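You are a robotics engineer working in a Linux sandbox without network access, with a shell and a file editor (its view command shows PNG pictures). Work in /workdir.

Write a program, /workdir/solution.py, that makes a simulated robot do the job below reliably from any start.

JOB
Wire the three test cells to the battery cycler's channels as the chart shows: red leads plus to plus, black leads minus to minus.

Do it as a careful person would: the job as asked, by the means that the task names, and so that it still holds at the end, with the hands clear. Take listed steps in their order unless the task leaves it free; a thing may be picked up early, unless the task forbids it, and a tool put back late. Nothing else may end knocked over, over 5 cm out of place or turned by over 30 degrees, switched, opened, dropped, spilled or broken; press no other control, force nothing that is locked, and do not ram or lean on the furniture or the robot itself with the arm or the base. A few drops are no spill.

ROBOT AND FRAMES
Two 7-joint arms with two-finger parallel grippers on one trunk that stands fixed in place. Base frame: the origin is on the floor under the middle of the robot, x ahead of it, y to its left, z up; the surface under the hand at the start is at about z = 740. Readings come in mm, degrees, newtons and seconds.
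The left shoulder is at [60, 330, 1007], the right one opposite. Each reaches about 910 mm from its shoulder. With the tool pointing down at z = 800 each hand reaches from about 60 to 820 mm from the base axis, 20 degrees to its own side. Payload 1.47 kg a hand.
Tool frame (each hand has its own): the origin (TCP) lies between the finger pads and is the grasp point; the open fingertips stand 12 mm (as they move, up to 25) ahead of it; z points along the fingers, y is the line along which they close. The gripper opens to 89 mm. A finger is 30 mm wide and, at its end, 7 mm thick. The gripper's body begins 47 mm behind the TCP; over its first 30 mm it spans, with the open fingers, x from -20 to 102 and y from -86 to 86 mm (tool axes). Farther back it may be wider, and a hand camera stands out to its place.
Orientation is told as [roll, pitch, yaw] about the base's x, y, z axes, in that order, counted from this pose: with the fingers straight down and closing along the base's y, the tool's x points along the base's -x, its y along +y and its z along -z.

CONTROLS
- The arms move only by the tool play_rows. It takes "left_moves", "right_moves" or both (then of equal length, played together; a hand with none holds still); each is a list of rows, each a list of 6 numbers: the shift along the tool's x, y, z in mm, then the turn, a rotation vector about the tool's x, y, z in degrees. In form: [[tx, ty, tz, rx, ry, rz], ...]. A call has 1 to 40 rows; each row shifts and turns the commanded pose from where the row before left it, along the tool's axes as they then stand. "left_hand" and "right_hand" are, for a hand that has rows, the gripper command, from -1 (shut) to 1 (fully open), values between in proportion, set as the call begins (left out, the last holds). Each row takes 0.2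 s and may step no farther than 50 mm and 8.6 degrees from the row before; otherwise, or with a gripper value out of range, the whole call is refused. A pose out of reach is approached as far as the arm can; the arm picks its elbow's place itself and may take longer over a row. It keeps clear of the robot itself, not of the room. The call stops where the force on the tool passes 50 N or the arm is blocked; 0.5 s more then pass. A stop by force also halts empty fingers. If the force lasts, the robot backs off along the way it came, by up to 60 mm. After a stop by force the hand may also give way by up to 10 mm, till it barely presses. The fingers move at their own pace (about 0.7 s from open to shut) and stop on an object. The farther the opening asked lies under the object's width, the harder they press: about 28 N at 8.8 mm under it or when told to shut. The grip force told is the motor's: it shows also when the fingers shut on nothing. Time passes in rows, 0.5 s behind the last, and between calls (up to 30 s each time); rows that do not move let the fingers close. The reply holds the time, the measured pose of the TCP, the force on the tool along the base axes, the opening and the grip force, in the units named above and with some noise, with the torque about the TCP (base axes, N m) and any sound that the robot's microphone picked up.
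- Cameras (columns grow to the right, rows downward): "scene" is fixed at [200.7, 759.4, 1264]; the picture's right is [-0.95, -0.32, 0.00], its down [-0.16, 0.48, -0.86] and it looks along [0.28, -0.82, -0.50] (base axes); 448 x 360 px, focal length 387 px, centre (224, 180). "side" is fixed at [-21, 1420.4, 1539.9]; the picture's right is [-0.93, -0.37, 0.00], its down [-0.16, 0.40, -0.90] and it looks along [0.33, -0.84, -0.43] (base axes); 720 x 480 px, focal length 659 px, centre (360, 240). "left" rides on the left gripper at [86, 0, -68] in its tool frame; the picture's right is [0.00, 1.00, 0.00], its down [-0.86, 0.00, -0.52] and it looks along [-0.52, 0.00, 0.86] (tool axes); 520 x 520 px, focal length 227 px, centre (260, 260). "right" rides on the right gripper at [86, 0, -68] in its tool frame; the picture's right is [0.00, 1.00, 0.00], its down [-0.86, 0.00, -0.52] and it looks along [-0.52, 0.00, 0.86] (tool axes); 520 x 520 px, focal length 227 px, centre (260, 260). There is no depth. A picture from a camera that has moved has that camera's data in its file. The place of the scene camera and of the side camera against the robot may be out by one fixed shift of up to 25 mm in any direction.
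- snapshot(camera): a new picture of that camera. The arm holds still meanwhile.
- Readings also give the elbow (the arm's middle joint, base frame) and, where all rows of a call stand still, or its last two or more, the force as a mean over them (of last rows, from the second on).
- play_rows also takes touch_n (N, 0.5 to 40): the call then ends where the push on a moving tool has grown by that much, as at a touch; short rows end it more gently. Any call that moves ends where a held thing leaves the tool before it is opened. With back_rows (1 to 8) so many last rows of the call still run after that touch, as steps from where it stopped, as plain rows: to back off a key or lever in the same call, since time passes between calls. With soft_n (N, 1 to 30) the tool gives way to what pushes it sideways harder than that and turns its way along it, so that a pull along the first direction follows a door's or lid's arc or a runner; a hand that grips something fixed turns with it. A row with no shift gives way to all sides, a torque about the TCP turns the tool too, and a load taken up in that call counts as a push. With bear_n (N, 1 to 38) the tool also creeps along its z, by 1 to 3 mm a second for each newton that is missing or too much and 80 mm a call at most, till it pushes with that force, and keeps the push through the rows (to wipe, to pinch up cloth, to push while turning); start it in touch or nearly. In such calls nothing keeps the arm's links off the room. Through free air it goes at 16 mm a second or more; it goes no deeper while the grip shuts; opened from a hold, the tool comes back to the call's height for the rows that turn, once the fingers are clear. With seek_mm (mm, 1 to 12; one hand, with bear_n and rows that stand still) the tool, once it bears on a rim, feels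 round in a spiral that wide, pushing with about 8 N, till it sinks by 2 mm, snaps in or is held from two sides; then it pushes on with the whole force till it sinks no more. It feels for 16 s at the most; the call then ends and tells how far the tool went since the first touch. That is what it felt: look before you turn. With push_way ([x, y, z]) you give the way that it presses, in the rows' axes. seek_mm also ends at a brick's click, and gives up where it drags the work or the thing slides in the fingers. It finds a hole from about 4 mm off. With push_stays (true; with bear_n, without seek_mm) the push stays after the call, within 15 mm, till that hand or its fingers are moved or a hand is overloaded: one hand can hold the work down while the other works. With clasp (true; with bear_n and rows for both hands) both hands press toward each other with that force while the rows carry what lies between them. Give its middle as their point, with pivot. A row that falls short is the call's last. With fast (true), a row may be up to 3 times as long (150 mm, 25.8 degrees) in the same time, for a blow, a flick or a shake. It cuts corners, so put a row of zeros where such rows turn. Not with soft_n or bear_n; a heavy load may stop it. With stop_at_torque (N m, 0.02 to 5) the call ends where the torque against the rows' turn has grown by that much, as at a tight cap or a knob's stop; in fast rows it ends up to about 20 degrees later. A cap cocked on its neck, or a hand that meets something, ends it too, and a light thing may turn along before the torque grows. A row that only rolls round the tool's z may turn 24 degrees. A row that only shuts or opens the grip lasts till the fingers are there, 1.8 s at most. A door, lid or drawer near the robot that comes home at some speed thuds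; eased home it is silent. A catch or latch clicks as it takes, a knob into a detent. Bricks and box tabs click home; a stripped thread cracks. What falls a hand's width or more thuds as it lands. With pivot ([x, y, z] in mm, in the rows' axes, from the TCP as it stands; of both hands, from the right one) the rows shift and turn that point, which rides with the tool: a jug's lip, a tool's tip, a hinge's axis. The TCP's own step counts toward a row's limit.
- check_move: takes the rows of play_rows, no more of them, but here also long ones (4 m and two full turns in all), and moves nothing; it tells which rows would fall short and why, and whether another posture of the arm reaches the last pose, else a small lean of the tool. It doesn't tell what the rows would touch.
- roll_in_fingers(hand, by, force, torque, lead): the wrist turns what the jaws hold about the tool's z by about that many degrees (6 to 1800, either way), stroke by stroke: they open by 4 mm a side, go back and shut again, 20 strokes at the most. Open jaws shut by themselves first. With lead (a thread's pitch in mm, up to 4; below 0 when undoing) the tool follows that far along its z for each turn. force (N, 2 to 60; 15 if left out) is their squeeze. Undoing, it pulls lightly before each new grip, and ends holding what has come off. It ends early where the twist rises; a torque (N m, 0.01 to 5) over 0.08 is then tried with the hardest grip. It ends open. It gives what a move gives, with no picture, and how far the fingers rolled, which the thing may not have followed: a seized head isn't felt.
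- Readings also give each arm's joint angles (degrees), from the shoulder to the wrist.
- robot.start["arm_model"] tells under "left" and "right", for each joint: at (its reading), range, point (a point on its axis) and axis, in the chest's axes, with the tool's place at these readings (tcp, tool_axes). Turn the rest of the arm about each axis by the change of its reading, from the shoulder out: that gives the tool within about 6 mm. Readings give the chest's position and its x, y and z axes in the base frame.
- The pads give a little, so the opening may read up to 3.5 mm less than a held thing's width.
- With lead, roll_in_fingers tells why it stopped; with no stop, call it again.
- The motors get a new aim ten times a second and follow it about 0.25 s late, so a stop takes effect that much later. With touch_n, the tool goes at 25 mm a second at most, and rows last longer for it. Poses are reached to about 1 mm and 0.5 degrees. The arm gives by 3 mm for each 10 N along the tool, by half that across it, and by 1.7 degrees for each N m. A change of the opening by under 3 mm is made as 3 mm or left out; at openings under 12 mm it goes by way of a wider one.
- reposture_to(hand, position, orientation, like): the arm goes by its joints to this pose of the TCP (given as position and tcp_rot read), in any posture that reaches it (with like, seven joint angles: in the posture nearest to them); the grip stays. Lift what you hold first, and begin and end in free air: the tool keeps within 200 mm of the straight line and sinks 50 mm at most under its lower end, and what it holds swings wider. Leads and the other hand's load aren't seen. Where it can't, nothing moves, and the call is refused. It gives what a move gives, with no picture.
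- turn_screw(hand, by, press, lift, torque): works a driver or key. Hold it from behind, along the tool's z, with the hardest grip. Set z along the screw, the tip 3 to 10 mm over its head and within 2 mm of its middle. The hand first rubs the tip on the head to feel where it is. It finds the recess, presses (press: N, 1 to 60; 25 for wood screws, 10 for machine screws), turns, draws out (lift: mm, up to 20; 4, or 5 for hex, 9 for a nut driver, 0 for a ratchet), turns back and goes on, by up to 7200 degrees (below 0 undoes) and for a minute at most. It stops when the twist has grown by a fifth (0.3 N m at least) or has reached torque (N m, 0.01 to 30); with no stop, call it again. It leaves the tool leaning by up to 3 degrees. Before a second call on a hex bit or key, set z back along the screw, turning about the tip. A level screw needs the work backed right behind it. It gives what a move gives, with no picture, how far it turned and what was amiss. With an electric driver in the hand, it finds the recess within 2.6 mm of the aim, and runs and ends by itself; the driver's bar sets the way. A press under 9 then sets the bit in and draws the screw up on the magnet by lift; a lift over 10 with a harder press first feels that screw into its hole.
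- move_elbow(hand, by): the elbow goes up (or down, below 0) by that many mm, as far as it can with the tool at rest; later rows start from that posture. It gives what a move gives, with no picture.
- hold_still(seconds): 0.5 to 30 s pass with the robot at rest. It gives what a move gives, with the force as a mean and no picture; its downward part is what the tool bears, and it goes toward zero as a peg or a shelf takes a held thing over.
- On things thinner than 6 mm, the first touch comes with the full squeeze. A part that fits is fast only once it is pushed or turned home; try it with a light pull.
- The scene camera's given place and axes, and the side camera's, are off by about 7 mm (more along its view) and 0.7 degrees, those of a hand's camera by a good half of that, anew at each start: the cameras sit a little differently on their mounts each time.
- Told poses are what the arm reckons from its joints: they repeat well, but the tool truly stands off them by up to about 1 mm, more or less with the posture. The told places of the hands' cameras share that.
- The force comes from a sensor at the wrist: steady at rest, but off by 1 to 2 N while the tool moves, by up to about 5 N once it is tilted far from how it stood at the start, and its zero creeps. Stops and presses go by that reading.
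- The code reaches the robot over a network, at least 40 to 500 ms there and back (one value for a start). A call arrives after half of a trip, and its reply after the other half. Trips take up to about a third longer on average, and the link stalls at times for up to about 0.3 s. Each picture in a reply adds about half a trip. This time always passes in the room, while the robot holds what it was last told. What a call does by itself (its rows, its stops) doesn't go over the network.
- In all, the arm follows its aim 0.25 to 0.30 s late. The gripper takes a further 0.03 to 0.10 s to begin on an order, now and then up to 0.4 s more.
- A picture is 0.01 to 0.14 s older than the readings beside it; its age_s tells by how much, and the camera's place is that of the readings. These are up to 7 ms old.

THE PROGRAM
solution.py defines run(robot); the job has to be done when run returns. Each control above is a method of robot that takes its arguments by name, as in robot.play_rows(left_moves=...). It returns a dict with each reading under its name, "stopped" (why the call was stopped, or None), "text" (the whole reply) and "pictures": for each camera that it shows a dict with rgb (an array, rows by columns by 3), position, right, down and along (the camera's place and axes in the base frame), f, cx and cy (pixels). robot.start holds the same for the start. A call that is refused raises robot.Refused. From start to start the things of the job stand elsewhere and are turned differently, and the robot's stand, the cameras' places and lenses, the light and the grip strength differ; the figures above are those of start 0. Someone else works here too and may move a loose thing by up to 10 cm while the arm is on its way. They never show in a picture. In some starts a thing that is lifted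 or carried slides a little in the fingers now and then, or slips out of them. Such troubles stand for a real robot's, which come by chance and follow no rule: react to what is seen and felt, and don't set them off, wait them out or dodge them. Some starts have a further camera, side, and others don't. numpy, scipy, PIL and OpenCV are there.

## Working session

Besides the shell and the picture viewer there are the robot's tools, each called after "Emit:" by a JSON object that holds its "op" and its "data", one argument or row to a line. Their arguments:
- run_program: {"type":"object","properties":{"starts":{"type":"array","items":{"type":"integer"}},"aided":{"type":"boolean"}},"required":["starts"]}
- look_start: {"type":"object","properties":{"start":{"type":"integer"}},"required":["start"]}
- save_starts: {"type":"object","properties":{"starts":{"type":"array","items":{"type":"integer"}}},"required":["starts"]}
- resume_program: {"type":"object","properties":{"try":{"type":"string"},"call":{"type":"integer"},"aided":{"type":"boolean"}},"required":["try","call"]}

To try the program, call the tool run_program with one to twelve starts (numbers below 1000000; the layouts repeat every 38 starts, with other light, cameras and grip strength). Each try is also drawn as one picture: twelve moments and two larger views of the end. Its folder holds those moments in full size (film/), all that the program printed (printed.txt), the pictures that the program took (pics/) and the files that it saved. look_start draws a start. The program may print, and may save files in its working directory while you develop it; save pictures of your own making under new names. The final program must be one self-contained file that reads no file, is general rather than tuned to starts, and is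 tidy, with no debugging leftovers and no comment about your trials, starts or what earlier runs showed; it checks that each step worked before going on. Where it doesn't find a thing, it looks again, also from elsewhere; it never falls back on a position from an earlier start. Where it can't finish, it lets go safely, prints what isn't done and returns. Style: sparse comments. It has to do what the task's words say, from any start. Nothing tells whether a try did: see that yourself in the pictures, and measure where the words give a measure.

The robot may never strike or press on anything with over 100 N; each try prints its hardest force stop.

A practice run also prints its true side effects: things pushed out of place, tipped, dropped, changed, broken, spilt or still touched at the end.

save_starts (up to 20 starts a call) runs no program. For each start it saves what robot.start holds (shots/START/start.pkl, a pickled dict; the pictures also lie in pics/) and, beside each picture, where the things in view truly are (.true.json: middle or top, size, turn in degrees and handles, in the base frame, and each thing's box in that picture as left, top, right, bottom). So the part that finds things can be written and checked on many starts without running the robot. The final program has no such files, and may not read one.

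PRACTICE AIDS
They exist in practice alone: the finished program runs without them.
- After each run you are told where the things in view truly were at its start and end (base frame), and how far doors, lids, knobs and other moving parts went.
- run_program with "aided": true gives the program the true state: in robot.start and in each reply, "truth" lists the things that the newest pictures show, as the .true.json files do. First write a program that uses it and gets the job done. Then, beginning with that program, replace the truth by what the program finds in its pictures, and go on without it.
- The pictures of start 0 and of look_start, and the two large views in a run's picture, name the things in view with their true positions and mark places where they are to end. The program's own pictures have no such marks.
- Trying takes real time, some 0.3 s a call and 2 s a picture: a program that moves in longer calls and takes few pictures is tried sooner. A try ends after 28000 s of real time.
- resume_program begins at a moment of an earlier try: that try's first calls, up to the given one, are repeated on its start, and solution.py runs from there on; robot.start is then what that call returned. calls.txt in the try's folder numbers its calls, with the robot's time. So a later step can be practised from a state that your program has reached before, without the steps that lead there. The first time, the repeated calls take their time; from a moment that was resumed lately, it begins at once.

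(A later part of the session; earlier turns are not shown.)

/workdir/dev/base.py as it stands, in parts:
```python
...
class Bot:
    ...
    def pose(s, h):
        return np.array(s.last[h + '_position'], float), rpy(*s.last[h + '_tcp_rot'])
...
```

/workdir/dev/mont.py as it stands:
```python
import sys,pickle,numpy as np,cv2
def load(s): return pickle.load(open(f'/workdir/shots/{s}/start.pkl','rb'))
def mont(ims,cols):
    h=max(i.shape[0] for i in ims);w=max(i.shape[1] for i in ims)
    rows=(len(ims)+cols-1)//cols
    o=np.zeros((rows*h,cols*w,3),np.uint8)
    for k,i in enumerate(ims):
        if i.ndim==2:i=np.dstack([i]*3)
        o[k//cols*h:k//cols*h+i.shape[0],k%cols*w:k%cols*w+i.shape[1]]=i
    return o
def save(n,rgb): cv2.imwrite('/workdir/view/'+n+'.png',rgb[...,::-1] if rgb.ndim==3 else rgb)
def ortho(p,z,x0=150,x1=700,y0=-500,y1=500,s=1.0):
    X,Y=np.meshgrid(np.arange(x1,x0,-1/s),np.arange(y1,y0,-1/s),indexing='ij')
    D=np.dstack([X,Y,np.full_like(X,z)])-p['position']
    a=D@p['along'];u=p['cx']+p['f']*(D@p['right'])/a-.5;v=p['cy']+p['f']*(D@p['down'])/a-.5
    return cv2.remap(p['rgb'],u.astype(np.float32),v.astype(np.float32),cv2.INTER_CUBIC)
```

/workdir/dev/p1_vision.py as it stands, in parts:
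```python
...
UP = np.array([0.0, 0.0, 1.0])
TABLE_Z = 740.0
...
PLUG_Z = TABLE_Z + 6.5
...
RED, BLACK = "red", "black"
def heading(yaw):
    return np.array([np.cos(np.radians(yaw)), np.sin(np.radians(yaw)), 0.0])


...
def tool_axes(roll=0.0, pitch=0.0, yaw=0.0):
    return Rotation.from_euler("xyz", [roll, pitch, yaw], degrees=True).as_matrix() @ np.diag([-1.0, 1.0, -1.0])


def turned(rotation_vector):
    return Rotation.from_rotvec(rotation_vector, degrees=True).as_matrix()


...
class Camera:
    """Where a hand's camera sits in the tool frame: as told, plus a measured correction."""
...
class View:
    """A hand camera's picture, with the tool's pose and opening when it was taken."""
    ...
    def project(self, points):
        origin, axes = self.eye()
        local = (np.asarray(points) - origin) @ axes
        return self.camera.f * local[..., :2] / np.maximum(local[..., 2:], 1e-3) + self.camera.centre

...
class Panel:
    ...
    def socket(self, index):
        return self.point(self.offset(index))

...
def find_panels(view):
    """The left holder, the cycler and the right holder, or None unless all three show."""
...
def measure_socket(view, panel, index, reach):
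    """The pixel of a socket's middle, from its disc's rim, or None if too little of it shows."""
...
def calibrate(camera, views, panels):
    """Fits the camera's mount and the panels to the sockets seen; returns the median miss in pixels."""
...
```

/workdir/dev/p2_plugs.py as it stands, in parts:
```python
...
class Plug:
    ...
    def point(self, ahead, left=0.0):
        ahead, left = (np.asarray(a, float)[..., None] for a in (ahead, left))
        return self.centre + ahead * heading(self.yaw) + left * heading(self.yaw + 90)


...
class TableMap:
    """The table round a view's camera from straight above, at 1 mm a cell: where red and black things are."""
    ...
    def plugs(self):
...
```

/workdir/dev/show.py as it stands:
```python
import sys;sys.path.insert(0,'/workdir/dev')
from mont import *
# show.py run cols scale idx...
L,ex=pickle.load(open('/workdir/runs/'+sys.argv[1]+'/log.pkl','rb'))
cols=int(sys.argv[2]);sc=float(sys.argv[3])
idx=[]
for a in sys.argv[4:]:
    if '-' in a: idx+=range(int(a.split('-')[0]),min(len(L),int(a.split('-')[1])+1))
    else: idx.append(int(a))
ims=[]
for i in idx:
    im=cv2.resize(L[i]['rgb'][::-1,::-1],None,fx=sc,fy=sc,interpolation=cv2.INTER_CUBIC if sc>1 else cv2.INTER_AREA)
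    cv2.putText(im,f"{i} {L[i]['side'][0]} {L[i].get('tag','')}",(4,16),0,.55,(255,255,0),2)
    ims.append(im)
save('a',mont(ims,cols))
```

```bash
cd /workdir; cat > dev/p3_motion.py <<'E'


# ---------------------------------------------------------------- arms

class Trouble(Exception):
    """A step didn't work."""


class Arm:
    """One arm. Rows add to the commanded pose, so that pose is kept as `aim`."""

    def __init__(self, robot, side):
        self.robot, self.side, self.reply = robot, side, robot.start
        self.sign = 1 if side == "left" else -1
        self.shoulder = np.array(robot.start["arm_model"][side]["point"][0]) + robot.start["chest position"]
        self.camera = None
        self.aim, self.aim_axes = self.position, self.axes

    def read(self, name):
        return np.array(self.reply[f"{self.side}_{name}"], float)

    @property
    def position(self):
        return self.read("position")

    @property
    def axes(self):
        return tool_axes(*self.read("tcp_rot"))

    @property
    def width(self):
        return float(self.read("width"))

    def rows(self, start, start_axes, position, axes, step):
        way = position - start
        turn = Rotation.from_matrix(start_axes.T @ axes).as_rotvec(degrees=True)
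        count = min(int(max(np.linalg.norm(way) / step, np.linalg.norm(turn) / 7.0)) + 1, 38)
        return [(np.r_[(start_axes @ turned(turn * i / count)).T @ way, turn] / count).tolist() for i in range(count)]

    def move(self, position, axes=None, step=40.0, width=None, **options):
        """Goes straight toward a pose; returns whether it got there without a stop."""
        position = np.array(position, float)
        axes = self.aim_axes if axes is None else axes
        start = self.aim
        options[f"{self.side}_moves"] = self.rows(start, self.aim_axes, position, axes, step)
        if width is not None:
            options[f"{self.side}_hand"] = float(np.clip(width / 44.5 - 1, -1, 1))
        self.reply = self.robot.play_rows(**options)
        if not self.reply["stopped"] and "out of reach" not in self.reply["text"]:
            self.aim, self.aim_axes = position, axes
            return True
        way = position - start
        on_line = start + way * np.clip((self.position - start) @ way / max(way @ way, 1e-6), 0, 1)
        self.aim = on_line if np.linalg.norm(on_line - self.position) < 3 else self.position
        if self.aim is not on_line or not np.allclose(axes, self.aim_axes):
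            self.aim_axes = self.axes
        return False

    def settle(self, position, axes):
        """Takes out what is left between the measured pose and the wanted one, in free air."""
        for _ in range(3):
            turn = Rotation.from_matrix(self.axes.T @ axes).magnitude()
            if np.linalg.norm(self.position - position) < 0.8 and np.degrees(turn) < 0.7:
                break
            self.aim, self.aim_axes = self.position, self.axes
            self.move(position, axes)

    def reaches(self, *poses):
        """Whether the tool can go through these (position, axes) one after the other."""
        rows, (start, start_axes) = [], (self.aim, self.aim_axes)
        for position, axes in poses:
            turn = Rotation.from_matrix(start_axes.T @ axes).as_rotvec(degrees=True)
            rows.append(np.r_[start_axes.T @ (position - start), turn].tolist())
            start, start_axes = position, axes
        return "fall short" not in self.robot.check_move(**{f"{self.side}_moves": rows})["text"]

    def grip(self, width):
        self.move(self.aim, width=width)
        return self.width

    def force(self):
        self.reply = self.robot.hold_still(seconds=0.5)
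        return self.read("contact_force")

    def look(self):
        self.force()
        picture = self.robot.snapshot(camera=self.side)["pictures"][self.side]
        self.camera = self.camera or Camera(picture, self.position, self.axes)
        return View(picture["rgb"], self.camera, self.position, self.axes, self.width)
E
cat > dev/dbg.py <<'E'

# ---- development hooks
import pickle as _pk, sys as _sys
np.set_printoptions(precision=1, suppress=True, linewidth=200)
LOG, SCENES, TEXT = [], [], []
_look = Arm.look
def _look2(self, *a, **k):
    v = _look(self, *a, **k)
    tag = _sys._getframe(1).f_code.co_name
    LOG.append(dict(side=self.side, rgb=v.rgb.astype(np.uint8), position=v.position, axes=v.axes, width=v.width, cam=self.camera.__dict__, t=self.reply['time_s'], truth=self.reply.get('truth'), tag=tag))
    note('[pic %d %s %s t=%.0f]' % (len(LOG) - 1, self.side, tag, self.reply['time_s']))
    return v
Arm.look = _look2
def note(*a):
    TEXT.append(' '.join(str(np.round(x, 1)) if isinstance(x, (float, np.ndarray)) else str(x) for x in a))
def say(a, tag=''):
    r = a.reply; h = a.side
    note(tag, r['time_s'], h[0], r[h + '_position'], r[h + '_tcp_rot'], 'F', r[h + '_contact_force'], 'M', r[h + '_moment'], 'w', r[h + '_width'], r[h + '_gripper_force'], r['stopped'] or '', *[l for l in r['text'].split('\n') if not l.startswith(('left_', 'right_', 'chest', 'time_s')) and 'allow a turn' not in l])
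def scene(robot):
    SCENES.append(robot.snapshot(camera='scene')['pictures']['scene']['rgb'])
def dump(extra=None):
    _pk.dump((LOG, extra), open('log.pkl', 'wb'))
    _pk.dump(SCENES, open('scenes.pkl', 'wb'))
    open('notes.txt', 'w').write('\n'.join(TEXT) + '\n')
E
cat > dev/e6.py <<'E'
GRASP_Z = TABLE_Z + 26.2
def refit(panel, view, free, reach=8):
    for reach in (reach, 0):
        found = {i: measure_socket(view, panel, i, reach) for i in free}
        found = {i: uv for i, uv in found.items() if uv is not None}
        if not found:
            return 0
        prior = panel.pose.copy()
        def misses(x):
            panel.pose = prior + [x[0], x[1], 0, x[2]]
            return np.r_[(view.project(panel.socket(np.array(list(found)))) - list(found.values())).ravel(), 0.3 * x / [5, 5, 0.5]]
        r = misses(least_squares(misses, np.zeros(3), loss='soft_l1', f_scale=0.5).x)
    note('refit', list(found), r[:-3])
    return len(found)

def run(robot):
    try:
        run2(robot)
    finally:
        dump()

def run2(robot):
    L, R = Arm(robot, 'left'), Arm(robot, 'right')
    P = None; plugs = []
    def park(o):
        o.move([*o.aim[:2], max(o.aim[2], 900)])
        o.move([380, o.sign * 400, 1020], tool_axes())
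    for a, o in ((L, R), (R, L)):
        park(o)
        a.move([380, 0, 1040], tool_axes(0, -15, 0))
        V = [a.look()]
        P = P or find_panels(V[0])
        own = [P[0 if a.sign > 0 else 2], P[1]]
        m = (own[0].pose[:3] + P[1].pose[:3]) / 2
        for (dx, dy, dz), rpy in [((-110, 0, 90), (0, -30, 0)), ((-90, 60, 70), (0, -10, -25)), ((-90, -60, 70), (0, -10, 25)), ((-70, 0, 75), (20, 0, 0)), ((-70, 0, 75), (-20, 0, 0))]:
            a.move(m + [dx, dy, dz], tool_axes(*rpy)); V.append(a.look())
        note('CAL', calibrate(a.camera, V, own), a.camera.correction, *[p.pose for p in P])
        c = P[1].pose
        for y in (380, 230, 80):
            x = (c[0] + own[0].pose[0]) / 2
            a.move([x - 85, c[1] + a.sign * y, 930], tool_axes())
            plugs += TableMap(a.look(), P).plugs()
    keep = []
    for p in sorted(plugs, key=lambda p: -p.score):
        if all(np.linalg.norm(p.centre - q.centre) > 11 for q in keep): keep.append(p)
    leads = {}
    for colour in (RED, BLACK):
        ps = sorted([p for p in keep if p.colour == colour][:6], key=lambda p: -p.centre[1])
        note(colour, *[np.r_[p.centre[:2], p.yaw, p.score * 100] for p in ps])
        for k in range(3): leads[colour, k] = ps[2 * k:2 * k + 2]
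    loose = sum(leads.values(), [])
    def update(m):
        seen = m.plugs()
        for colour in (RED, BLACK):
            A = [p for p in loose if p.colour == colour]; B = [p for p in seen if p.colour == colour]
            if not A or not B: continue
            C = np.array([[np.sqrt(np.linalg.norm(p.centre - q.centre)) for q in B] for p in A])
            for i, j in zip(*linear_sum_assignment(C)):
                if C[i, j] ** 2 < 200: A[i].centre, A[i].yaw, A[i].seen = B[j].centre, B[j].yaw, m
    todo = [(RED, 2, 0, 1, 6), (BLACK, 2, 1, 2, 3), (BLACK, 2, 0, 1, 7), (RED, 2, 1, 2, 2),
            (RED, 0, 0, 0, 2), (BLACK, 0, 1, 1, 1), (BLACK, 0, 0, 0, 3), (RED, 0, 1, 1, 0),
            (BLACK, 1, 1, 1, 5), (RED, 1, 1, 1, 4), (RED, 1, 0, 0, 0), (BLACK, 1, 0, 0, 1)]
    used = set(); cur = R
    for colour, k, e, pi, si in todo:
        plug, panel = leads[colour, k][e], P[pi]
        a = L if panel.socket(si)[1] > 0 else R
        if a is not cur: park(cur)
        cur = a
        note('=====', colour, k, e, pi, si)
        for tr in range(3):
            a.move([*plug.point(-4)[:2], 880], tool_axes(yaw=plug.yaw), width=24)
            was = plug.centre
            m = TableMap(a.look(), P); update(m)
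            if getattr(plug, 'seen', None) is m and np.linalg.norm(was - plug.centre) < 15: break
        else:
            print('lost', colour, k, e); continue
        A = tool_axes(yaw=plug.yaw); g = np.array([*plug.point(-4)[:2], GRASP_Z])
        a.move(g + 30 * UP, A); a.settle(g + 30 * UP, A)
        a.move(g, touch_n=6); say(a, 'down')
        w = a.grip(0); say(a, 'grip')
        if not 11.7 < w < 13.7:
            print('bad grip', colour, k, e, w); a.look(); a.grip(24); a.move(g + 110 * UP); continue
        tip = np.array([-39, 0, a.position[2] - PLUG_Z])
        a.move([*g[:2], 850]); say(a, 'lift')
        A = tool_axes(yaw=panel.yaw)
        at = lambda depth: panel.socket(si) + depth * heading(panel.yaw) - A @ tip
        a.move([*at(-25)[:2], 850], A); say(a, 'carry')
        a.move(at(-20)); a.settle(at(-20), A); say(a, 'pre')
        was = panel.pose.copy()
        refit(panel, a.look(), [i for i in range(panel.count) if (pi, i) not in used and i != si]); note('shift', panel.pose - was)
        a.move(at(-6)); a.settle(at(-6), A)
        depth = lambda: (a.position + a.axes @ tip - panel.socket(si)) @ heading(panel.yaw)
        a.move(at(9), touch_n=8, step=3); say(a, 'in %.1f' % depth())
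        a.force(); say(a, 'rest %.1f' % depth())
        if depth() < 4:
            print('miss', colour, k, e); a.move(at(-20)); a.look(); a.move([*at(-120)[:2], GRASP_Z + 3]); a.grip(24); a.move(a.aim + 110 * UP); continue
        a.move(at(27), touch_n=22, step=3); say(a, 'home %.1f' % depth())
        if 'snap' not in a.reply['text']: print('no snap', colour, k, e)
        f = a.force(); say(a, 'rest %.1f' % depth())
        a.move(a.aim + f / 2.6); say(a, 'unload %.1f' % depth())
        a.grip(22); say(a, 'open')
        a.move([*a.aim[:2], 880])
        used.add((pi, si)); loose.remove(plug)
        scene(robot)
    park(cur)
    L.move([400, 150, 1020], tool_axes(), width=89); L.look(); park(L)
    R.move([400, -150, 1020], tool_axes(), width=89); R.look(); park(R)
E
cat dev/p1_vision.py dev/p2_plugs.py dev/p3_motion.py dev/dbg.py dev/e6.py > solution.py
```

```text
(no output)
```

Emit:
{"op": "run_program", "data": {
  "starts": [0]
}}

```text
start 0: the program ran to its end; ended at 468 s after 373 calls; force stops 3, the hardest at 62 N; side effects: none; picture: runs/010_start0/film.png
truly, at the start (base frame, mm): red test lead middle [278.0, 346.0, 743.0]; red banana plug middle [424.0, 319.0, 746.0], turned -111.0 degrees; red banana plug middle [405.0, 270.0, 746.0], turned -111.0 degrees; black test lead middle [343.0, 180.0, 743.0]; black banana plug middle [483.0, 229.0, 746.0], turned -81.0 degrees; black banana plug middle [492.0, 177.0, 746.0], turned -81.0 degrees; red test lead middle [338.0, 53.0, 743.0]; red banana plug middle [476.0, 109.0, 746.0], turned -78.0 degrees; red banana plug middle [487.0, 58.0, 746.0], turned -78.0 degrees; black test lead middle [365.0, -38.0, 743.0]; black banana plug middle [513.0, -20.0,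 746.0], turned -93.0 degrees; black banana plug middle [510.0, -72.0, 746.0], turned -93.0 degrees; red test lead middle [341.0, -258.0, 743.0]; red banana plug middle [455.0, -164.0, 746.0], turned -61.0 degrees; red banana plug middle [481.0, -209.0, 746.0], turned -61.0 degrees; black test lead middle [375.0, -362.0, 743.0]
truly, at the end (base frame, mm): red test lead middle [389.0, 336.0, 750.0]; red banana plug middle [540.0, 385.0, 790.0], turned -85.0 degrees; red banana plug middle [497.0, 208.0, 746.0], turned -132.0 degrees; black test lead middle [483.0, 336.0, 778.0]; black banana plug middle [542.0, 347.0, 790.0], turned -85.0 degrees; black banana plug middle [645.0, 286.0, 801.0], turned -152.0 degrees; red test lead middle [413.0, 310.0, 761.0]; red banana plug middle [495.0, 370.0, 747.0], turned -137.0 degrees; red banana plug middle [543.0, 238.0, 801.0], turned -156.0 degrees; black test lead middle [418.0, 310.0, 758.0]; black banana plug middle [480.0, 178.0, 747.0], turned -161.0 degrees; black banana plug middle [508.0, 225.0, 746.0], turned -164.0 degrees; red test lead middle [461.0, 26.0, 789.0]; red banana plug middle [473.0, 206.0, 801.0], turned -153.0 degrees; red banana plug middle [556.0, -212.0, 790.0], turned -125.0 degrees; black test lead middle [450.0, -1.0, 786.0]
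miss red 0 1
miss red 1 0
no snap black 1 0
```

View /workdir/runs/010_start0/film.png

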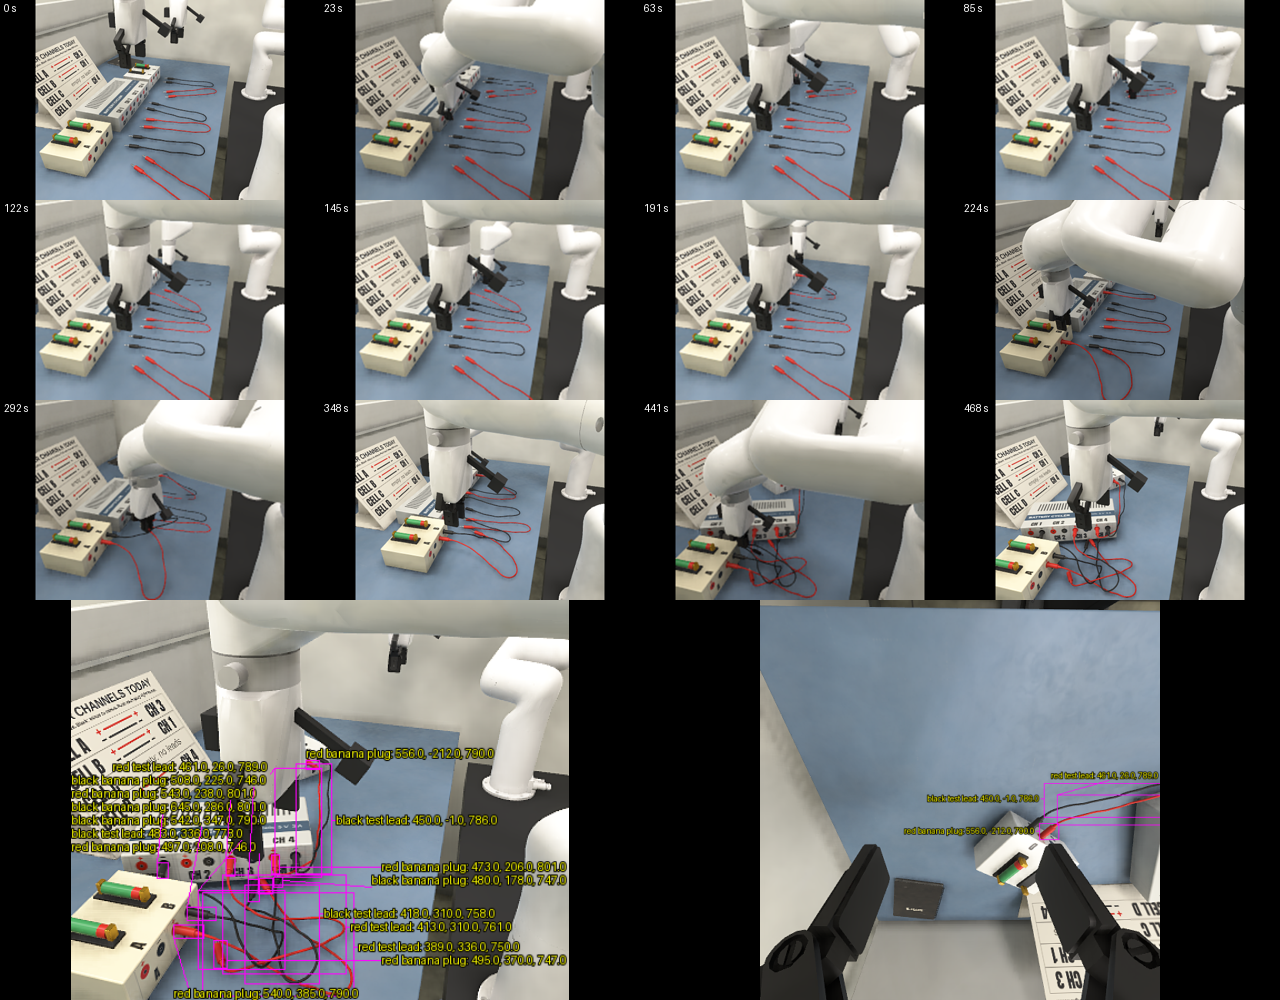

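```bash
cd /workdir; grep -v 'run2 t=' runs/010_start0/notes.txt | cut -c1-210 | head -90
```

```text
CAL 0.1 [ 1.4 -4.4  3.3 -0.1  0.2 -0.5] [565.7 302.9 789.8   4.1] [566.3   8.1 790.    1.5] [ 584. -289.  790.   -2.]
CAL 0.1 [-2.7 -2.6 11.9 -0.2  0.2  0.3] [565.7 302.9 789.8   4.1] [567.2   7.2 790.2   1.2] [ 582.  -281.7  789.7    0.3]
red [419.  319.5 -20.5  99.8] [400.8 270.7 -20.   99.9] [472.2 108.   12.   98.4] [483.   57.3  11.6  95.8] [ 453.2 -166.2   29.4   98. ] [ 478.7 -211.2   29.3   98.9]
black [479.7 227.5   8.9  96.4] [487.7 177.    9.4  90.9] [509.8 -19.3  -3.7  87.6] [507.3 -73.4  -2.4  92.4] [ 514.  -319.5    6.5   74.8] [ 520.4 -372.9    7.4   78.8]
===== red 2 0 1 6
down 85.5 r [449.3, -167.3, 765.5] [-0.1, 0.3, 29.0] F [0.2, -0.2, 0.0] M [0.02, 0.02, 0.0] w 23.7 0.0 
grip 86.6 r [449.2, -167.5, 765.5] [-0.1, 0.3, 29.0] F [0.3, -0.5, 0.1] M [0.06, 0.04, 0.0] w 12.7 28.3 
lift 88.2 r [450.0, -167.2, 849.8] [-0.1, 0.3, 29.0] F [0.2, 0.1, -0.5] M [-0.01, 0.03, 0.02] w 12.7 28.0 
carry 89.7 r [505.8, -88.1, 849.2] [0.0, 0.2, 1.3] F [-0.4, -0.1, -0.6] M [-0.01, -0.08, 0.0] w 12.7 27.9 
pre 91.9 r [510.2, -89.3, 809.6] [-0.1, 0.3, 1.3] F [-0.2, 0.3, -0.2] M [-0.05, -0.03, 0.0] w 12.7 28.2 
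refit [2, 3, 4] [ 0.   0.1  0.  -0.1 -0.   0. ]
shift [-0.2  0.   0.  -0.1]
in 7.0 99.4 r [536.9, -87.9, 809.1] [0.3, 0.1, 1.1] F [-3.3, 0.9, 0.7] M [0.03, 0.03, 0.05] w 12.7 28.2 
rest 7.0 100.6 r [536.9, -87.9, 809.1] [0.3, 0.1, 1.1] F [-3.3, 0.9, 0.6] M [0.03, 0.04, 0.05] w 12.7 27.5 
home 19.7 102.8 r [549.8, -87.4, 809.3] [-0.1, 0.6, 1.1] F [-15.2, -3.6, 5.5] M [-0.03, 0.04, -0.05] w 12.7 27.6  heard: snap
rest 19.7 104.0 r [549.8, -87.4, 809.3] [-0.1, 0.6, 1.1] F [-15.0, -3.5, 5.3] M [-0.05, 0.05, -0.05] w 12.7 27.9 
unload 19.7 105.0 r [549.7, -87.7, 809.2] [0.3, 0.3, 1.2] F [-1.3, 3.5, -4.3] M [0.06, 0.08, 0.13] w 12.7 28.2 
open 106.6 r [549.8, -87.7, 809.3] [0.3, 0.3, 1.2] F [0.0, 0.2, -0.2] M [-0.03, 0.0, 0.0] w 21.6 0.0 
===== black 2 1 2 3
down 116.5 r [515.3, -374.1, 766.0] [0.0, -0.1, 7.1] F [-0.3, 0.0, -0.3] M [-0.01, -0.04, 0.01] w 24.4 0.0 
grip 117.7 r [515.3, -374.2, 766.2] [0.0, -0.1, 7.1] F [-0.4, 0.0, -0.3] M [-0.01, -0.04, 0.01] w 12.7 28.2 
lift 119.2 r [515.1, -374.1, 849.4] [0.2, 0.2, 7.1] F [-0.2, -0.5, -0.7] M [0.05, -0.03, 0.0] w 12.7 27.9 
carry 120.2 r [518.1, -341.2, 849.7] [-0.1, 0.1, 0.4] F [-0.3, -0.9, -0.5] M [0.12, -0.05, 0.01] w 12.7 28.1 
pre 124.4 r [523.9, -339.1, 809.7] [0.1, 0.2, 0.4] F [-0.3, -0.3, -0.5] M [0.03, -0.04, 0.01] w 12.7 28.0 
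refit [0, 1] [-0.2 -0.1  0.2  0. ]
shift [1.  1.  0.  0.2]
in 8.7 128.7 r [553.3, -338.2, 809.9] [0.1, 0.3, 0.4] F [-3.0, -1.0, 1.2] M [-0.03, 0.01, -0.02] w 12.7 28.3 
rest 8.8 130.0 r [553.4, -338.2, 809.9] [0.1, 0.3, 0.4] F [-2.8, -1.0, 1.0] M [-0.03, 0.0, -0.01] w 12.7 28.1 
home 17.7 132.4 r [562.6, -338.1, 809.0] [0.0, 1.1, 0.5] F [-3.4, -0.8, 1.2] M [0.02, 0.02, 0.0] w 12.7 27.7 stopped in row 7 (right hand): the force on the tool changed by as much as was asked; the commanded p
rest 17.7 133.6 r [562.3, -338.2, 808.7] [0.3, 0.4, 0.4] F [-3.7, -0.8, 0.6] M [0.01, 0.07, 0.0] w 12.7 27.8 
unload 17.7 134.6 r [562.3, -338.3, 808.6] [0.3, 0.4, 0.5] F [0.3, 0.0, -2.8] M [0.01, 0.08, 0.03] w 12.7 27.9 
open 135.8 r [562.1, -338.3, 809.5] [-0.2, 0.2, 0.5] F [-0.5, 0.1, -0.1] M [-0.02, -0.08, 0.01] w 21.6 0.1 
===== black 2 0 1 7
down 144.7 r [522.9, -315.5, 767.0] [0.1, -0.2, -7.2] F [-1.9, 1.3, 5.6] M [-0.18, -0.11, -0.02] w 24.4 0.1 
grip 145.8 r [522.5, -318.3, 766.9] [0.3, -0.2, -7.5] F [-3.2, -2.7, 6.3] M [-0.1, -0.07, -0.09] w 12.7 27.9 
lift 147.2 r [522.6, -317.4, 848.7] [0.3, 0.1, -7.2] F [0.2, 0.1, -0.2] M [-0.02, 0.02, 0.0] w 12.7 28.0 
carry 148.9 r [505.7, -128.2, 849.6] [0.2, 0.1, 1.1] F [0.0, -0.2, -0.1] M [0.0, -0.02, 0.01] w 12.7 27.5 
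pre 150.1 r [510.4, -127.4, 810.4] [0.3, 0.1, 1.2] F [-0.2, 0.0, -0.5] M [-0.01, -0.02, 0.01] w 12.7 27.7 
refit [3, 4, 5] [-0.   0.   0.1  0.  -0.1 -0. ]
shift [ 0.3  0.   0.  -0. ]
in 5.7 154.4 r [536.7, -126.0, 810.5] [0.2, 0.4, 1.3] F [-7.3, -0.9, 2.6] M [-0.01, 0.01, -0.02] w 12.7 27.7 
rest 5.7 155.6 r [536.7, -126.0, 810.5] [0.2, 0.4, 1.3] F [-7.1, -0.9, 2.5] M [0.0, 0.02, -0.02] w 12.7 28.1 
home 12.3 158.0 r [543.9, -125.7, 809.3] [-0.3, 2.1, 1.5] F [-0.5, 0.4, 0.0] M [0.0, 0.09, 0.0] w 12.7 27.7 stopped in row 7 (right hand): the force on the tool changed by as much as was asked; the commanded po
rest 12.3 159.3 r [543.9, -125.7, 809.3] [-0.3, 2.1, 1.4] F [0.0, 0.0, -0.2] M [-0.01, 0.06, 0.0] w 12.7 27.8 
unload 12.2 160.2 r [543.8, -125.7, 809.3] [-0.3, 2.1, 1.4] F [0.1, -0.3, -0.2] M [0.0, 0.05, 0.0] w 12.7 28.1 
open 161.4 r [543.9, -125.7, 809.2] [-0.3, 2.1, 1.4] F [-0.1, 0.1, 0.0] M [-0.01, 0.0, 0.0] w 21.6 0.1 
===== red 2 1 2 2
down 171.6 r [485.7, -216.3, 766.7] [-0.2, -0.2, -15.1] F [-0.3, -0.2, 0.0] M [0.02, -0.05, 0.02] w 24.7 0.1 
grip 172.7 r [485.6, -216.6, 766.3] [-0.2, -0.2, -15.1] F [-0.2, -0.1, 0.0] M [0.01, -0.03, 0.01] w 12.7 27.7 
lift 174.1 r [485.6, -216.3, 850.0] [-0.2, -0.2, -15.2] F [0.4, 0.0, -0.3] M [-0.02, 0.04, 0.01] w 12.7 28.1 
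carry 175.5 r [519.4, -300.3, 850.9] [-0.2, -0.4, 0.4] F [0.0, 0.0, -0.2] M [0.0, 0.0, 0.0] w 12.7 28.0 
pre 177.6 r [524.7, -300.4, 809.1] [0.0, 0.3, 0.8] F [-0.1, -0.2, -0.3] M [0.01, -0.02, 0.02] w 12.7 28.5 
refit [0] [0. 0.]
shift [-0.3 -0.6  0.   0. ]
in 7.7 183.1 r [551.5, -300.1, 809.6] [0.1, -0.1, 0.3] F [-4.8, -0.3, 1.5] M [-0.05, 0.05, 0.0] w 12.7 27.8 
rest 7.7 184.3 r [551.5, -300.1, 809.6] [0.1, -0.1, 0.3] F [-4.8, -0.3, 1.4] M [-0.05, 0.04, 0.0] w 12.7 27.8 
home 19.7 186.5 r [563.7, -300.0, 809.9] [0.0, 0.4, 0.4] F [-19.8, -1.8, 8.1] M [-0.01, 0.02, -0.02] w 12.7 27.8  heard: snap
rest 19.6 187.7 r [563.7, -300.0, 809.9] [0.0, 0.5, 0.4] F [-19.6, -1.9, 8.1] M [0.0, 0.04, -0.02] w 12.7 28.4 
unload 19.7 188.6 r [563.6, -300.2, 809.8] [0.3, 0.1, 0.4] F [1.9, 2.1, -6.9] M [0.06, 0.12, 0.07] w 12.7 28.1 
open 190.2 r [563.7, -300.2, 809.9] [0.3, 0.1, 0.4] F [-0.2, 0.0, -0.2] M [-0.01, -0.04, 0.02] w 21.6 0.1 
===== red 0 0 0 2
down 202.6 l [417.0, 320.3, 766.0] [-0.3, -0.2, -20.9] F [0.2, -0.3, 0.1] M [0.03, 0.0, -0.01] w 23.7 0.1 
grip 203.8 l [416.6, 320.5, 766.0] [-0.3, -0.2, -20.9] F [-0.2, -0.5, -0.3] M [0.06, -0.05, 0.0] w 12.7 27.9 
lift 205.1 l [416.7, 321.1, 850.1] [-0.3, -0.2, -20.9] F [-0.5, -0.6, -0.4] M [0.06, -0.09, -0.01] w 12.7 28.1 
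carry 206.8 l [503.1, 279.5, 849.5] [-0.4, 0.1, 4.2] F [-0.3, -0.5, -0.2] M [0.05, -0.05, -0.01] w 12.7 28.2 
pre 210.9 l [508.9, 279.1, 809.7] [0.1, 0.2, 4.1] F [-0.3, -0.4, -0.6] M [0.04, -0.06, -0.01] w 12.7 27.8 
refit [0] [ 0. -0.]
shift [ 0.9  0.2  0.  -0. ]
in 6.8 215.2 l [536.0, 281.1, 809.3] [0.2, 0.1, 4.2] F [-6.7, 0.7, 2.5] M [0.07, -0.05, 0.04] w 12.7 27.9 
rest 6.8 216.4 l [536.0, 281.1, 809.3] [0.2, 0.1, 4.2] F [-6.6, 0.7, 2.3] M [0.06, -0.07, 0.05] w 12.7 27.9 
home 18.4 218.4 l [547.7, 282.0, 809.2] [0.3, 0.6, 4.1] F [-21.3, 2.2, 8.2] M [0.08, -0.02, 0.08] w 12.7 27.5  heard: snap
rest 18.4 219.6 l [547.7, 282.0, 809.2] [0.2, 0.7, 4.1] F [-21.3, 2.2, 8.3] M [0.08, -0.01, 0.08] w 12.7 28.5 
unload 18.4 220.5 l [547.6, 282.3, 809.1] [-0.2, 0.3, 3.9] F [1.4, -3.0, -6.3] M [0.0, 0.08, -0.08] w 12.7 28.0 
open 222.1 l [547.6, 282.3, 809.1] [-0.2, 0.4, 3.9] F [-0.5, -0.5, -0.2] M [0.04, -0.09, 0.0] w 21.6 0.0 
===== black 0 1 1 1
down 231.3 l [484.5, 176.3, 765.6] [0.0, -0.1, 10.2] F [-0.3, -0.5, -0.1] M [0.04, -0.06, 0.0] w 24.4 0.1 
grip 232.5 l [484.5, 176.2, 765.2] [0.0, -0.1, 10.2] F [-0.2, -0.4, 0.0] M [0.03, -0.05, 0.0] w 12.7 28.2 
lift 233.8 l [483.9, 176.6, 849.2] [0.0, -0.1, 10.2] F [-0.1, -0.5, -0.3] M [0.05, -0.03, -0.01] w 12.7 28.3 
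carry 235.0 l [501.8, 101.0, 849.4] [0.1, -0.3, 1.2] F [0.3, -0.6, -0.5] M [0.07, 0.02, 0.0] w 12.7 27.7 
pre 237.2 l [506.8, 100.8, 809.4] [-0.2, 0.2, 1.2] F [-0.6, -0.4, -0.5] M [0.04, -0.12, -0.01] w 12.7 27.7 
refit [3, 4, 5] [-0.1  0.   0.1 -0.  -0.1 -0. ]
shift [-0.9  0.7  0.   0.3]
in 7.1 241.6 l [532.4, 102.2, 809.1] [-0.1, 0.6, 1.2] F [-4.5, -0.6, -0.7] M [0.07, -0.04, -0.01] w 12.7 28.4 
rest 7.2 242.8 l [532.4, 102.2, 809.1] [-0.1, 0.5, 1.2] F [-4.5, -0.5, -0.6] M [0.06, -0.03, -0.01] w 12.7 27.8 
home 19.3 245.0 l [544.7, 102.2, 809.2] [0.2, 0.9, 1.1] F [-17.5, 3.3, 4.5] M [0.15, -0.03, 0.13] w 12.7 27.7  heard: snap
rest 19.4 246.2 l [544.8, 102.2, 809.3] [0.2, 0.9, 1.1] F [-17.4, 3.4, 4.6] M [0.16, 0.01, 0.13] w 12.7 28.1 
unload 19.3 247.2 l [544.6, 102.5, 809.1] [-0.3, 0.6, 1.0] F [-1.6, -3.3, -4.0] M [0.03, 0.06, -0.05] w 12.7 27.5 
open 248.8 l [544.7, 102.5, 809.2] [-0.3, 0.5, 1.0] F [-0.2, -0.6, -0.3] M [0.06, -0.05, -0.01] w 21.6 0.0 
===== black 0 0 0 3
down 258.1 l [478.7, 226.3, 766.1] [-0.3, 0.1, 16.2] F [-0.3, -0.4, -0.4] M [0.03, -0.06, -0.01] w 24.4 0.0 
```

```bash
cd /workdir; grep -v 'run2 t=' runs/010_start0/notes.txt | grep 'home' | sed -n '2,3p' | cut -c100-; grep -v 'run2 t=' runs/010_start0/notes.txt | cut -c1-170 | tail -n +90 | grep -v '^lift\|^unload\|^open'; grep -n 'pic\|====' runs/010_start0/notes.txt | tail -45 | tr '\n' ' ' | sed 's/[0-9]*:\[pic//g; s/run2//g'
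```

```text
12.7 27.7 stopped in row 7 (right hand): the force on the tool changed by as much as was asked; the commanded pose now lies on the row's line, as far along as the tool got heard: snap stopped in row 7 (right hand): the force on the tool changed by as much as was asked; the commanded pose now lies on the row's line, as far along as the tool got
2.7 27.7 stopped in row 7 (right hand): the force on the tool changed by as much as was asked; the commanded pose now lies on the row's line, as far along as the tool got heard: snap stopped in row 7 (right hand): the force on the tool changed by as much as was asked; the commanded pose now lies on the row's line, as far along as the tool got
down 258.1 l [478.7, 226.3, 766.1] [-0.3, 0.1, 16.2] F [-0.3, -0.4, -0.4] M [0.03, -0.06, -0.01] w 24.4 0.0 
grip 259.2 l [478.9, 226.4, 766.1] [-0.3, 0.1, 16.2] F [-0.2, -0.4, -0.2] M [0.03, -0.07, -0.01] w 12.7 27.6 
carry 261.7 l [507.1, 242.0, 849.7] [-0.3, -0.1, 4.0] F [0.1, -0.4, -0.4] M [0.03, -0.05, -0.02] w 12.7 28.1 
pre 264.8 l [511.5, 242.0, 809.9] [0.0, 0.4, 4.1] F [0.0, -0.4, -0.3] M [0.04, -0.02, -0.01] w 12.7 27.7 
refit [0, 1] [-0.1 -0.   0.1  0. ]
shift [-0.6  0.1  0.   0.1]
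in 6.9 269.1 l [538.4, 243.5, 809.6] [0.0, 0.6, 3.9] F [-4.6, -0.5, 1.8] M [-0.01, -0.06, -0.01] w 12.7 27.8 
rest 7.0 270.3 l [538.5, 243.5, 809.6] [0.0, 0.6, 4.0] F [-4.7, -0.6, 1.5] M [0.0, -0.04, -0.01] w 12.7 27.8 
home 19.2 272.3 l [550.9, 244.0, 809.8] [0.3, 1.0, 4.0] F [-18.0, 1.6, 7.2] M [0.08, 0.01, 0.06] w 12.7 28.0  heard: snap
rest 19.2 273.5 l [550.9, 244.0, 809.8] [0.3, 1.0, 4.0] F [-17.8, 1.4, 7.0] M [0.1, 0.03, 0.06] w 12.7 27.2 
===== red 0 1 1 0
down 289.7 l [432.2, 216.2, 768.9] [0.2, -0.1, -30.0] F [0.9, 0.1, 2.1] M [0.03, -0.09, -0.02] w 24.7 0.3 stopped in row 1 (left hand): the force on the tool changed by a
grip 291.1 l [432.3, 216.7, 769.3] [0.4, -0.4, -30.0] F [3.2, 0.0, 1.8] M [0.09, -0.18, -0.03] w 12.7 28.5 
carry 294.2 l [499.4, 140.1, 849.5] [0.0, -0.1, 1.1] F [-0.1, 1.1, -0.3] M [0.08, -0.09, -0.03] w 12.7 28.0 
pre 298.2 l [503.8, 140.2, 813.2] [0.0, -0.1, 1.5] F [-0.1, 0.0, -0.6] M [0.01, -0.02, -0.01] w 12.7 28.0 
refit [2, 3, 4] [ 0.  -0.   0.1 -0.  -0.1  0.1]
shift [ 0.1 -0.   0.   0. ]
in 2.2 303.6 l [526.5, 140.1, 811.1] [0.2, 0.5, 1.4] F [-0.2, -1.3, -2.9] M [0.04, 0.06, -0.04] w 12.7 27.7 stopped in row 5 (left hand): the force on the tool changed by
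rest 2.1 304.8 l [526.4, 140.3, 811.0] [-0.1, 0.3, 1.3] F [1.0, -1.2, -6.7] M [0.03, 0.17, -0.04] w 12.7 28.2 
===== black 1 1 1 5
down 327.2 r [503.9, -73.1, 768.4] [0.0, -0.2, -2.4] F [-1.4, 1.7, 2.5] M [-0.07, -0.07, 0.03] w 24.4 0.1 
grip 328.6 r [503.2, -74.1, 766.2] [0.0, -0.2, -2.5] F [-2.2, -0.9, 0.3] M [-0.01, -0.1, -0.03] w 12.7 28.1 
carry 331.8 r [504.6, -52.0, 849.9] [-0.1, 0.1, 1.3] F [-0.2, 0.2, -0.8] M [-0.02, -0.04, 0.01] w 12.7 28.0 
pre 333.8 r [509.3, -51.1, 810.0] [-0.1, 0.1, 1.3] F [-0.2, 0.1, -1.0] M [-0.01, -0.03, 0.02] w 12.7 27.6 
refit [2, 3] [ 0. -0. -0.  0.]
shift [ 1.7 -0.2  0.  -0.1]
in 6.8 339.0 r [537.3, -49.8, 809.9] [0.0, -0.1, 1.2] F [-6.8, -2.0, 1.7] M [-0.02, -0.03, -0.05] w 12.7 28.7 
rest 6.9 340.2 r [537.4, -49.8, 809.9] [-0.1, -0.1, 1.2] F [-6.7, -2.1, 1.5] M [-0.01, -0.03, -0.05] w 12.7 27.9 
home 18.2 342.4 r [548.9, -49.4, 809.8] [-0.2, 0.7, 1.3] F [-22.8, -5.5, 8.2] M [-0.08, 0.09, -0.09] w 12.7 28.5  heard: snap
rest 18.2 343.6 r [548.9, -49.4, 809.7] [-0.2, 0.7, 1.3] F [-22.6, -5.5, 8.1] M [-0.07, 0.09, -0.09] w 12.7 27.8 
===== red 1 1 1 4
down 356.6 r [480.4, 55.4, 766.1] [0.0, 0.3, 11.7] F [-0.1, -0.1, -0.6] M [0.02, -0.02, 0.02] w 24.4 0.0 
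grip 357.9 r [480.4, 55.4, 766.3] [0.1, 0.3, 11.7] F [-0.1, 0.0, -0.6] M [0.01, -0.02, 0.02] w 12.7 28.2 
carry 360.6 r [505.0, -11.4, 849.4] [0.0, 0.3, 1.9] F [-0.7, -0.2, -1.0] M [0.03, -0.1, 0.01] w 12.7 28.2 
pre 361.8 r [510.0, -12.3, 809.7] [0.0, 0.2, 1.9] F [0.3, -0.3, -0.7] M [0.04, 0.04, 0.02] w 12.7 27.5 
refit [0, 2] [-0.5 -0.5  0.5  0.2]
shift [ 0.2  0.1  0.  -0. ]
in 6.4 367.0 r [536.2, -12.1, 809.5] [-0.1, 0.1, 1.4] F [-5.6, -1.8, 0.2] M [0.05, -0.01, -0.02] w 12.7 28.0 
rest 6.4 368.2 r [536.2, -12.1, 809.5] [-0.1, 0.1, 1.4] F [-5.5, -1.7, 0.2] M [0.05, 0.0, -0.02] w 12.7 28.3 
home 18.3 370.2 r [548.3, -11.7, 809.8] [-0.2, 0.6, 1.4] F [-20.0, -5.4, 7.4] M [-0.01, 0.04, -0.08] w 12.7 28.0  heard: snap
rest 18.3 371.4 r [548.3, -11.7, 809.8] [-0.2, 0.6, 1.4] F [-19.9, -5.3, 7.4] M [-0.03, 0.07, -0.09] w 12.7 27.7 
===== red 1 0 0 0
down 388.1 l [470.3, 108.9, 766.7] [-0.2, 0.0, 15.0] F [-0.5, -0.7, -0.4] M [0.09, -0.09, 0.0] w 23.9 0.1 
grip 389.7 l [470.1, 108.7, 766.5] [0.3, 0.1, 14.9] F [-0.6, -0.8, -0.3] M [0.09, -0.11, 0.0] w 12.7 28.3 
carry 393.2 l [488.3, 286.6, 849.8] [-1.1, 0.3, 1.5] F [-0.5, -0.8, -1.9] M [-0.06, -0.09, -0.02] w 12.7 27.8 stopped in row 7 (left hand): the force on the tool passed i
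pre 397.5 l [502.8, 356.5, 809.5] [-0.1, 0.2, 4.6] F [-1.5, -40.6, -4.1] M [-0.03, 0.01, -0.7] w 12.7 27.6  stops so far: 1, the hardest at 62 N
shift [0. 0. 0. 0.]
in -6.6 404.3 l [516.7, 353.7, 807.5] [0.2, 0.3, 3.8] F [-2.5, -10.1, -1.0] M [0.02, -0.1, -0.2] w 12.7 28.1 stopped in row 3 (left hand): the force on the tool changed b
rest -6.7 405.6 l [516.6, 354.0, 807.4] [0.2, 0.3, 3.8] F [-2.7, -10.2, -0.9] M [0.04, -0.1, -0.2] w 12.7 27.6  stops so far: 1, the hardest at 62 N
===== black 1 0 0 1
down 426.0 l [502.5, 1.9, 794.3] [0.1, -0.3, -7.7] F [-0.8, 2.4, -0.9] M [0.02, -0.06, -0.03] w 23.9 1.0 stopped in row 1 (left hand): the force on the tool changed by as
grip 427.2 l [502.9, 5.8, 793.6] [0.5, -0.1, -7.3] F [-1.9, 8.3, -0.2] M [0.1, -0.07, 0.11] w 12.7 27.7  stops so far: 1, the hardest at 62 N
carry 431.0 l [504.5, 276.2, 848.6] [-4.6, -2.3, 2.6] F [5.9, -16.5, -8.8] M [-0.33, -0.32, 0.17] w 2.9 28.6 stopped in row 8 (left hand): the force on the tool passed it
pre 435.4 l [504.8, 317.7, 836.6] [-0.1, 0.2, 4.0] F [-0.7, -0.4, -0.3] M [0.04, -0.1, 0.0] w 2.9 28.0  stops so far: 3, the hardest at 62 N
shift [0. 0. 0. 0.]
in 9.2 440.8 l [534.8, 320.0, 836.9] [0.0, -0.1, 4.1] F [-1.1, -0.7, -0.3] M [0.07, -0.12, -0.01] w 2.9 28.0  stops so far: 3, the hardest at 62 N
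rest 9.0 442.1 l [534.6, 319.9, 837.0] [0.0, -0.1, 4.1] F [-1.2, -0.8, -0.2] M [0.07, -0.14, -0.01] w 2.9 27.8  stops so far: 3, the hardest at 62 N
home 16.5 444.2 l [542.7, 320.2, 837.1] [0.0, 0.6, 4.2] F [-0.2, -0.6, 0.1] M [0.03, 0.02, 0.0] w 2.9 28.1 stopped in row 6 (left hand): the force on the tool changed by 
rest 16.7 445.4 l [542.4, 320.1, 837.5] [0.2, 0.0, 4.2] F [-1.0, -0.4, -0.3] M [0.02, -0.1, -0.01] w 2.9 28.4  stops so far: 3, the hardest at 62 N
 15 right  t=68]  16 right  t=72]  17 right  t=75] 23:===== red 2 0 1 6  18 right  t=79]  19 right  t=93] 39:===== black 2 1 2 3  20 right  t=112]  21 right  t=126] 55:===== black 2 0 1 7  22 right  t=140]  23 right  t=151] 71:===== red 2 1 2 2  24 right  t=166]  25 right  t=179] 87:===== red 0 0 0 2  26 left  t=198]  27 left  t=212] 103:===== black 0 1 1 1  28 left  t=226]  29 left  t=238] 119:===== black 0 0 0 3  30 left  t=253]  31 left  t=266] 135:===== red 0 1 1 0  32 left  t=281]  33 left  t=284]  34 left  t=299]  35 left  t=307] 149:===== black 1 1 1 5  36 right  t=320]  37 right  t=335] 165:===== red 1 1 1 4  38 right  t=351]  39 right  t=363] 181:===== red 1 0 0 0  40 left  t=383]  41 left  t=399]  42 left  t=408] 193:===== black 1 0 0 1  43 left  t=417]  44 left  t=420]  45 left  t=437]  46 left  t=455]  47 right  t=464] 
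```

```bash
cd /workdir; python3 dev/show.py 010_start0 4 0.75 22 24 32 33 34 36 38 40 41 42 43 44; cp view/a.png view/b.png; cat > dev/scenes.py <<'E'
import sys;sys.path.insert(0,'/workdir/dev')
from mont import *
S=pickle.load(open('/workdir/runs/'+sys.argv[1]+'/scenes.pkl','rb'))
idx=[int(a) for a in sys.argv[2:]] or range(len(S))
save('a',mont([cv2.resize(S[i][60:,:340],None,fx=1.5,fy=1.5,interpolation=cv2.INTER_CUBIC) for i in idx],3))
E
python3 dev/scenes.py 010_start0 4 5 6 7 8 9
```

```text
(no output)
```

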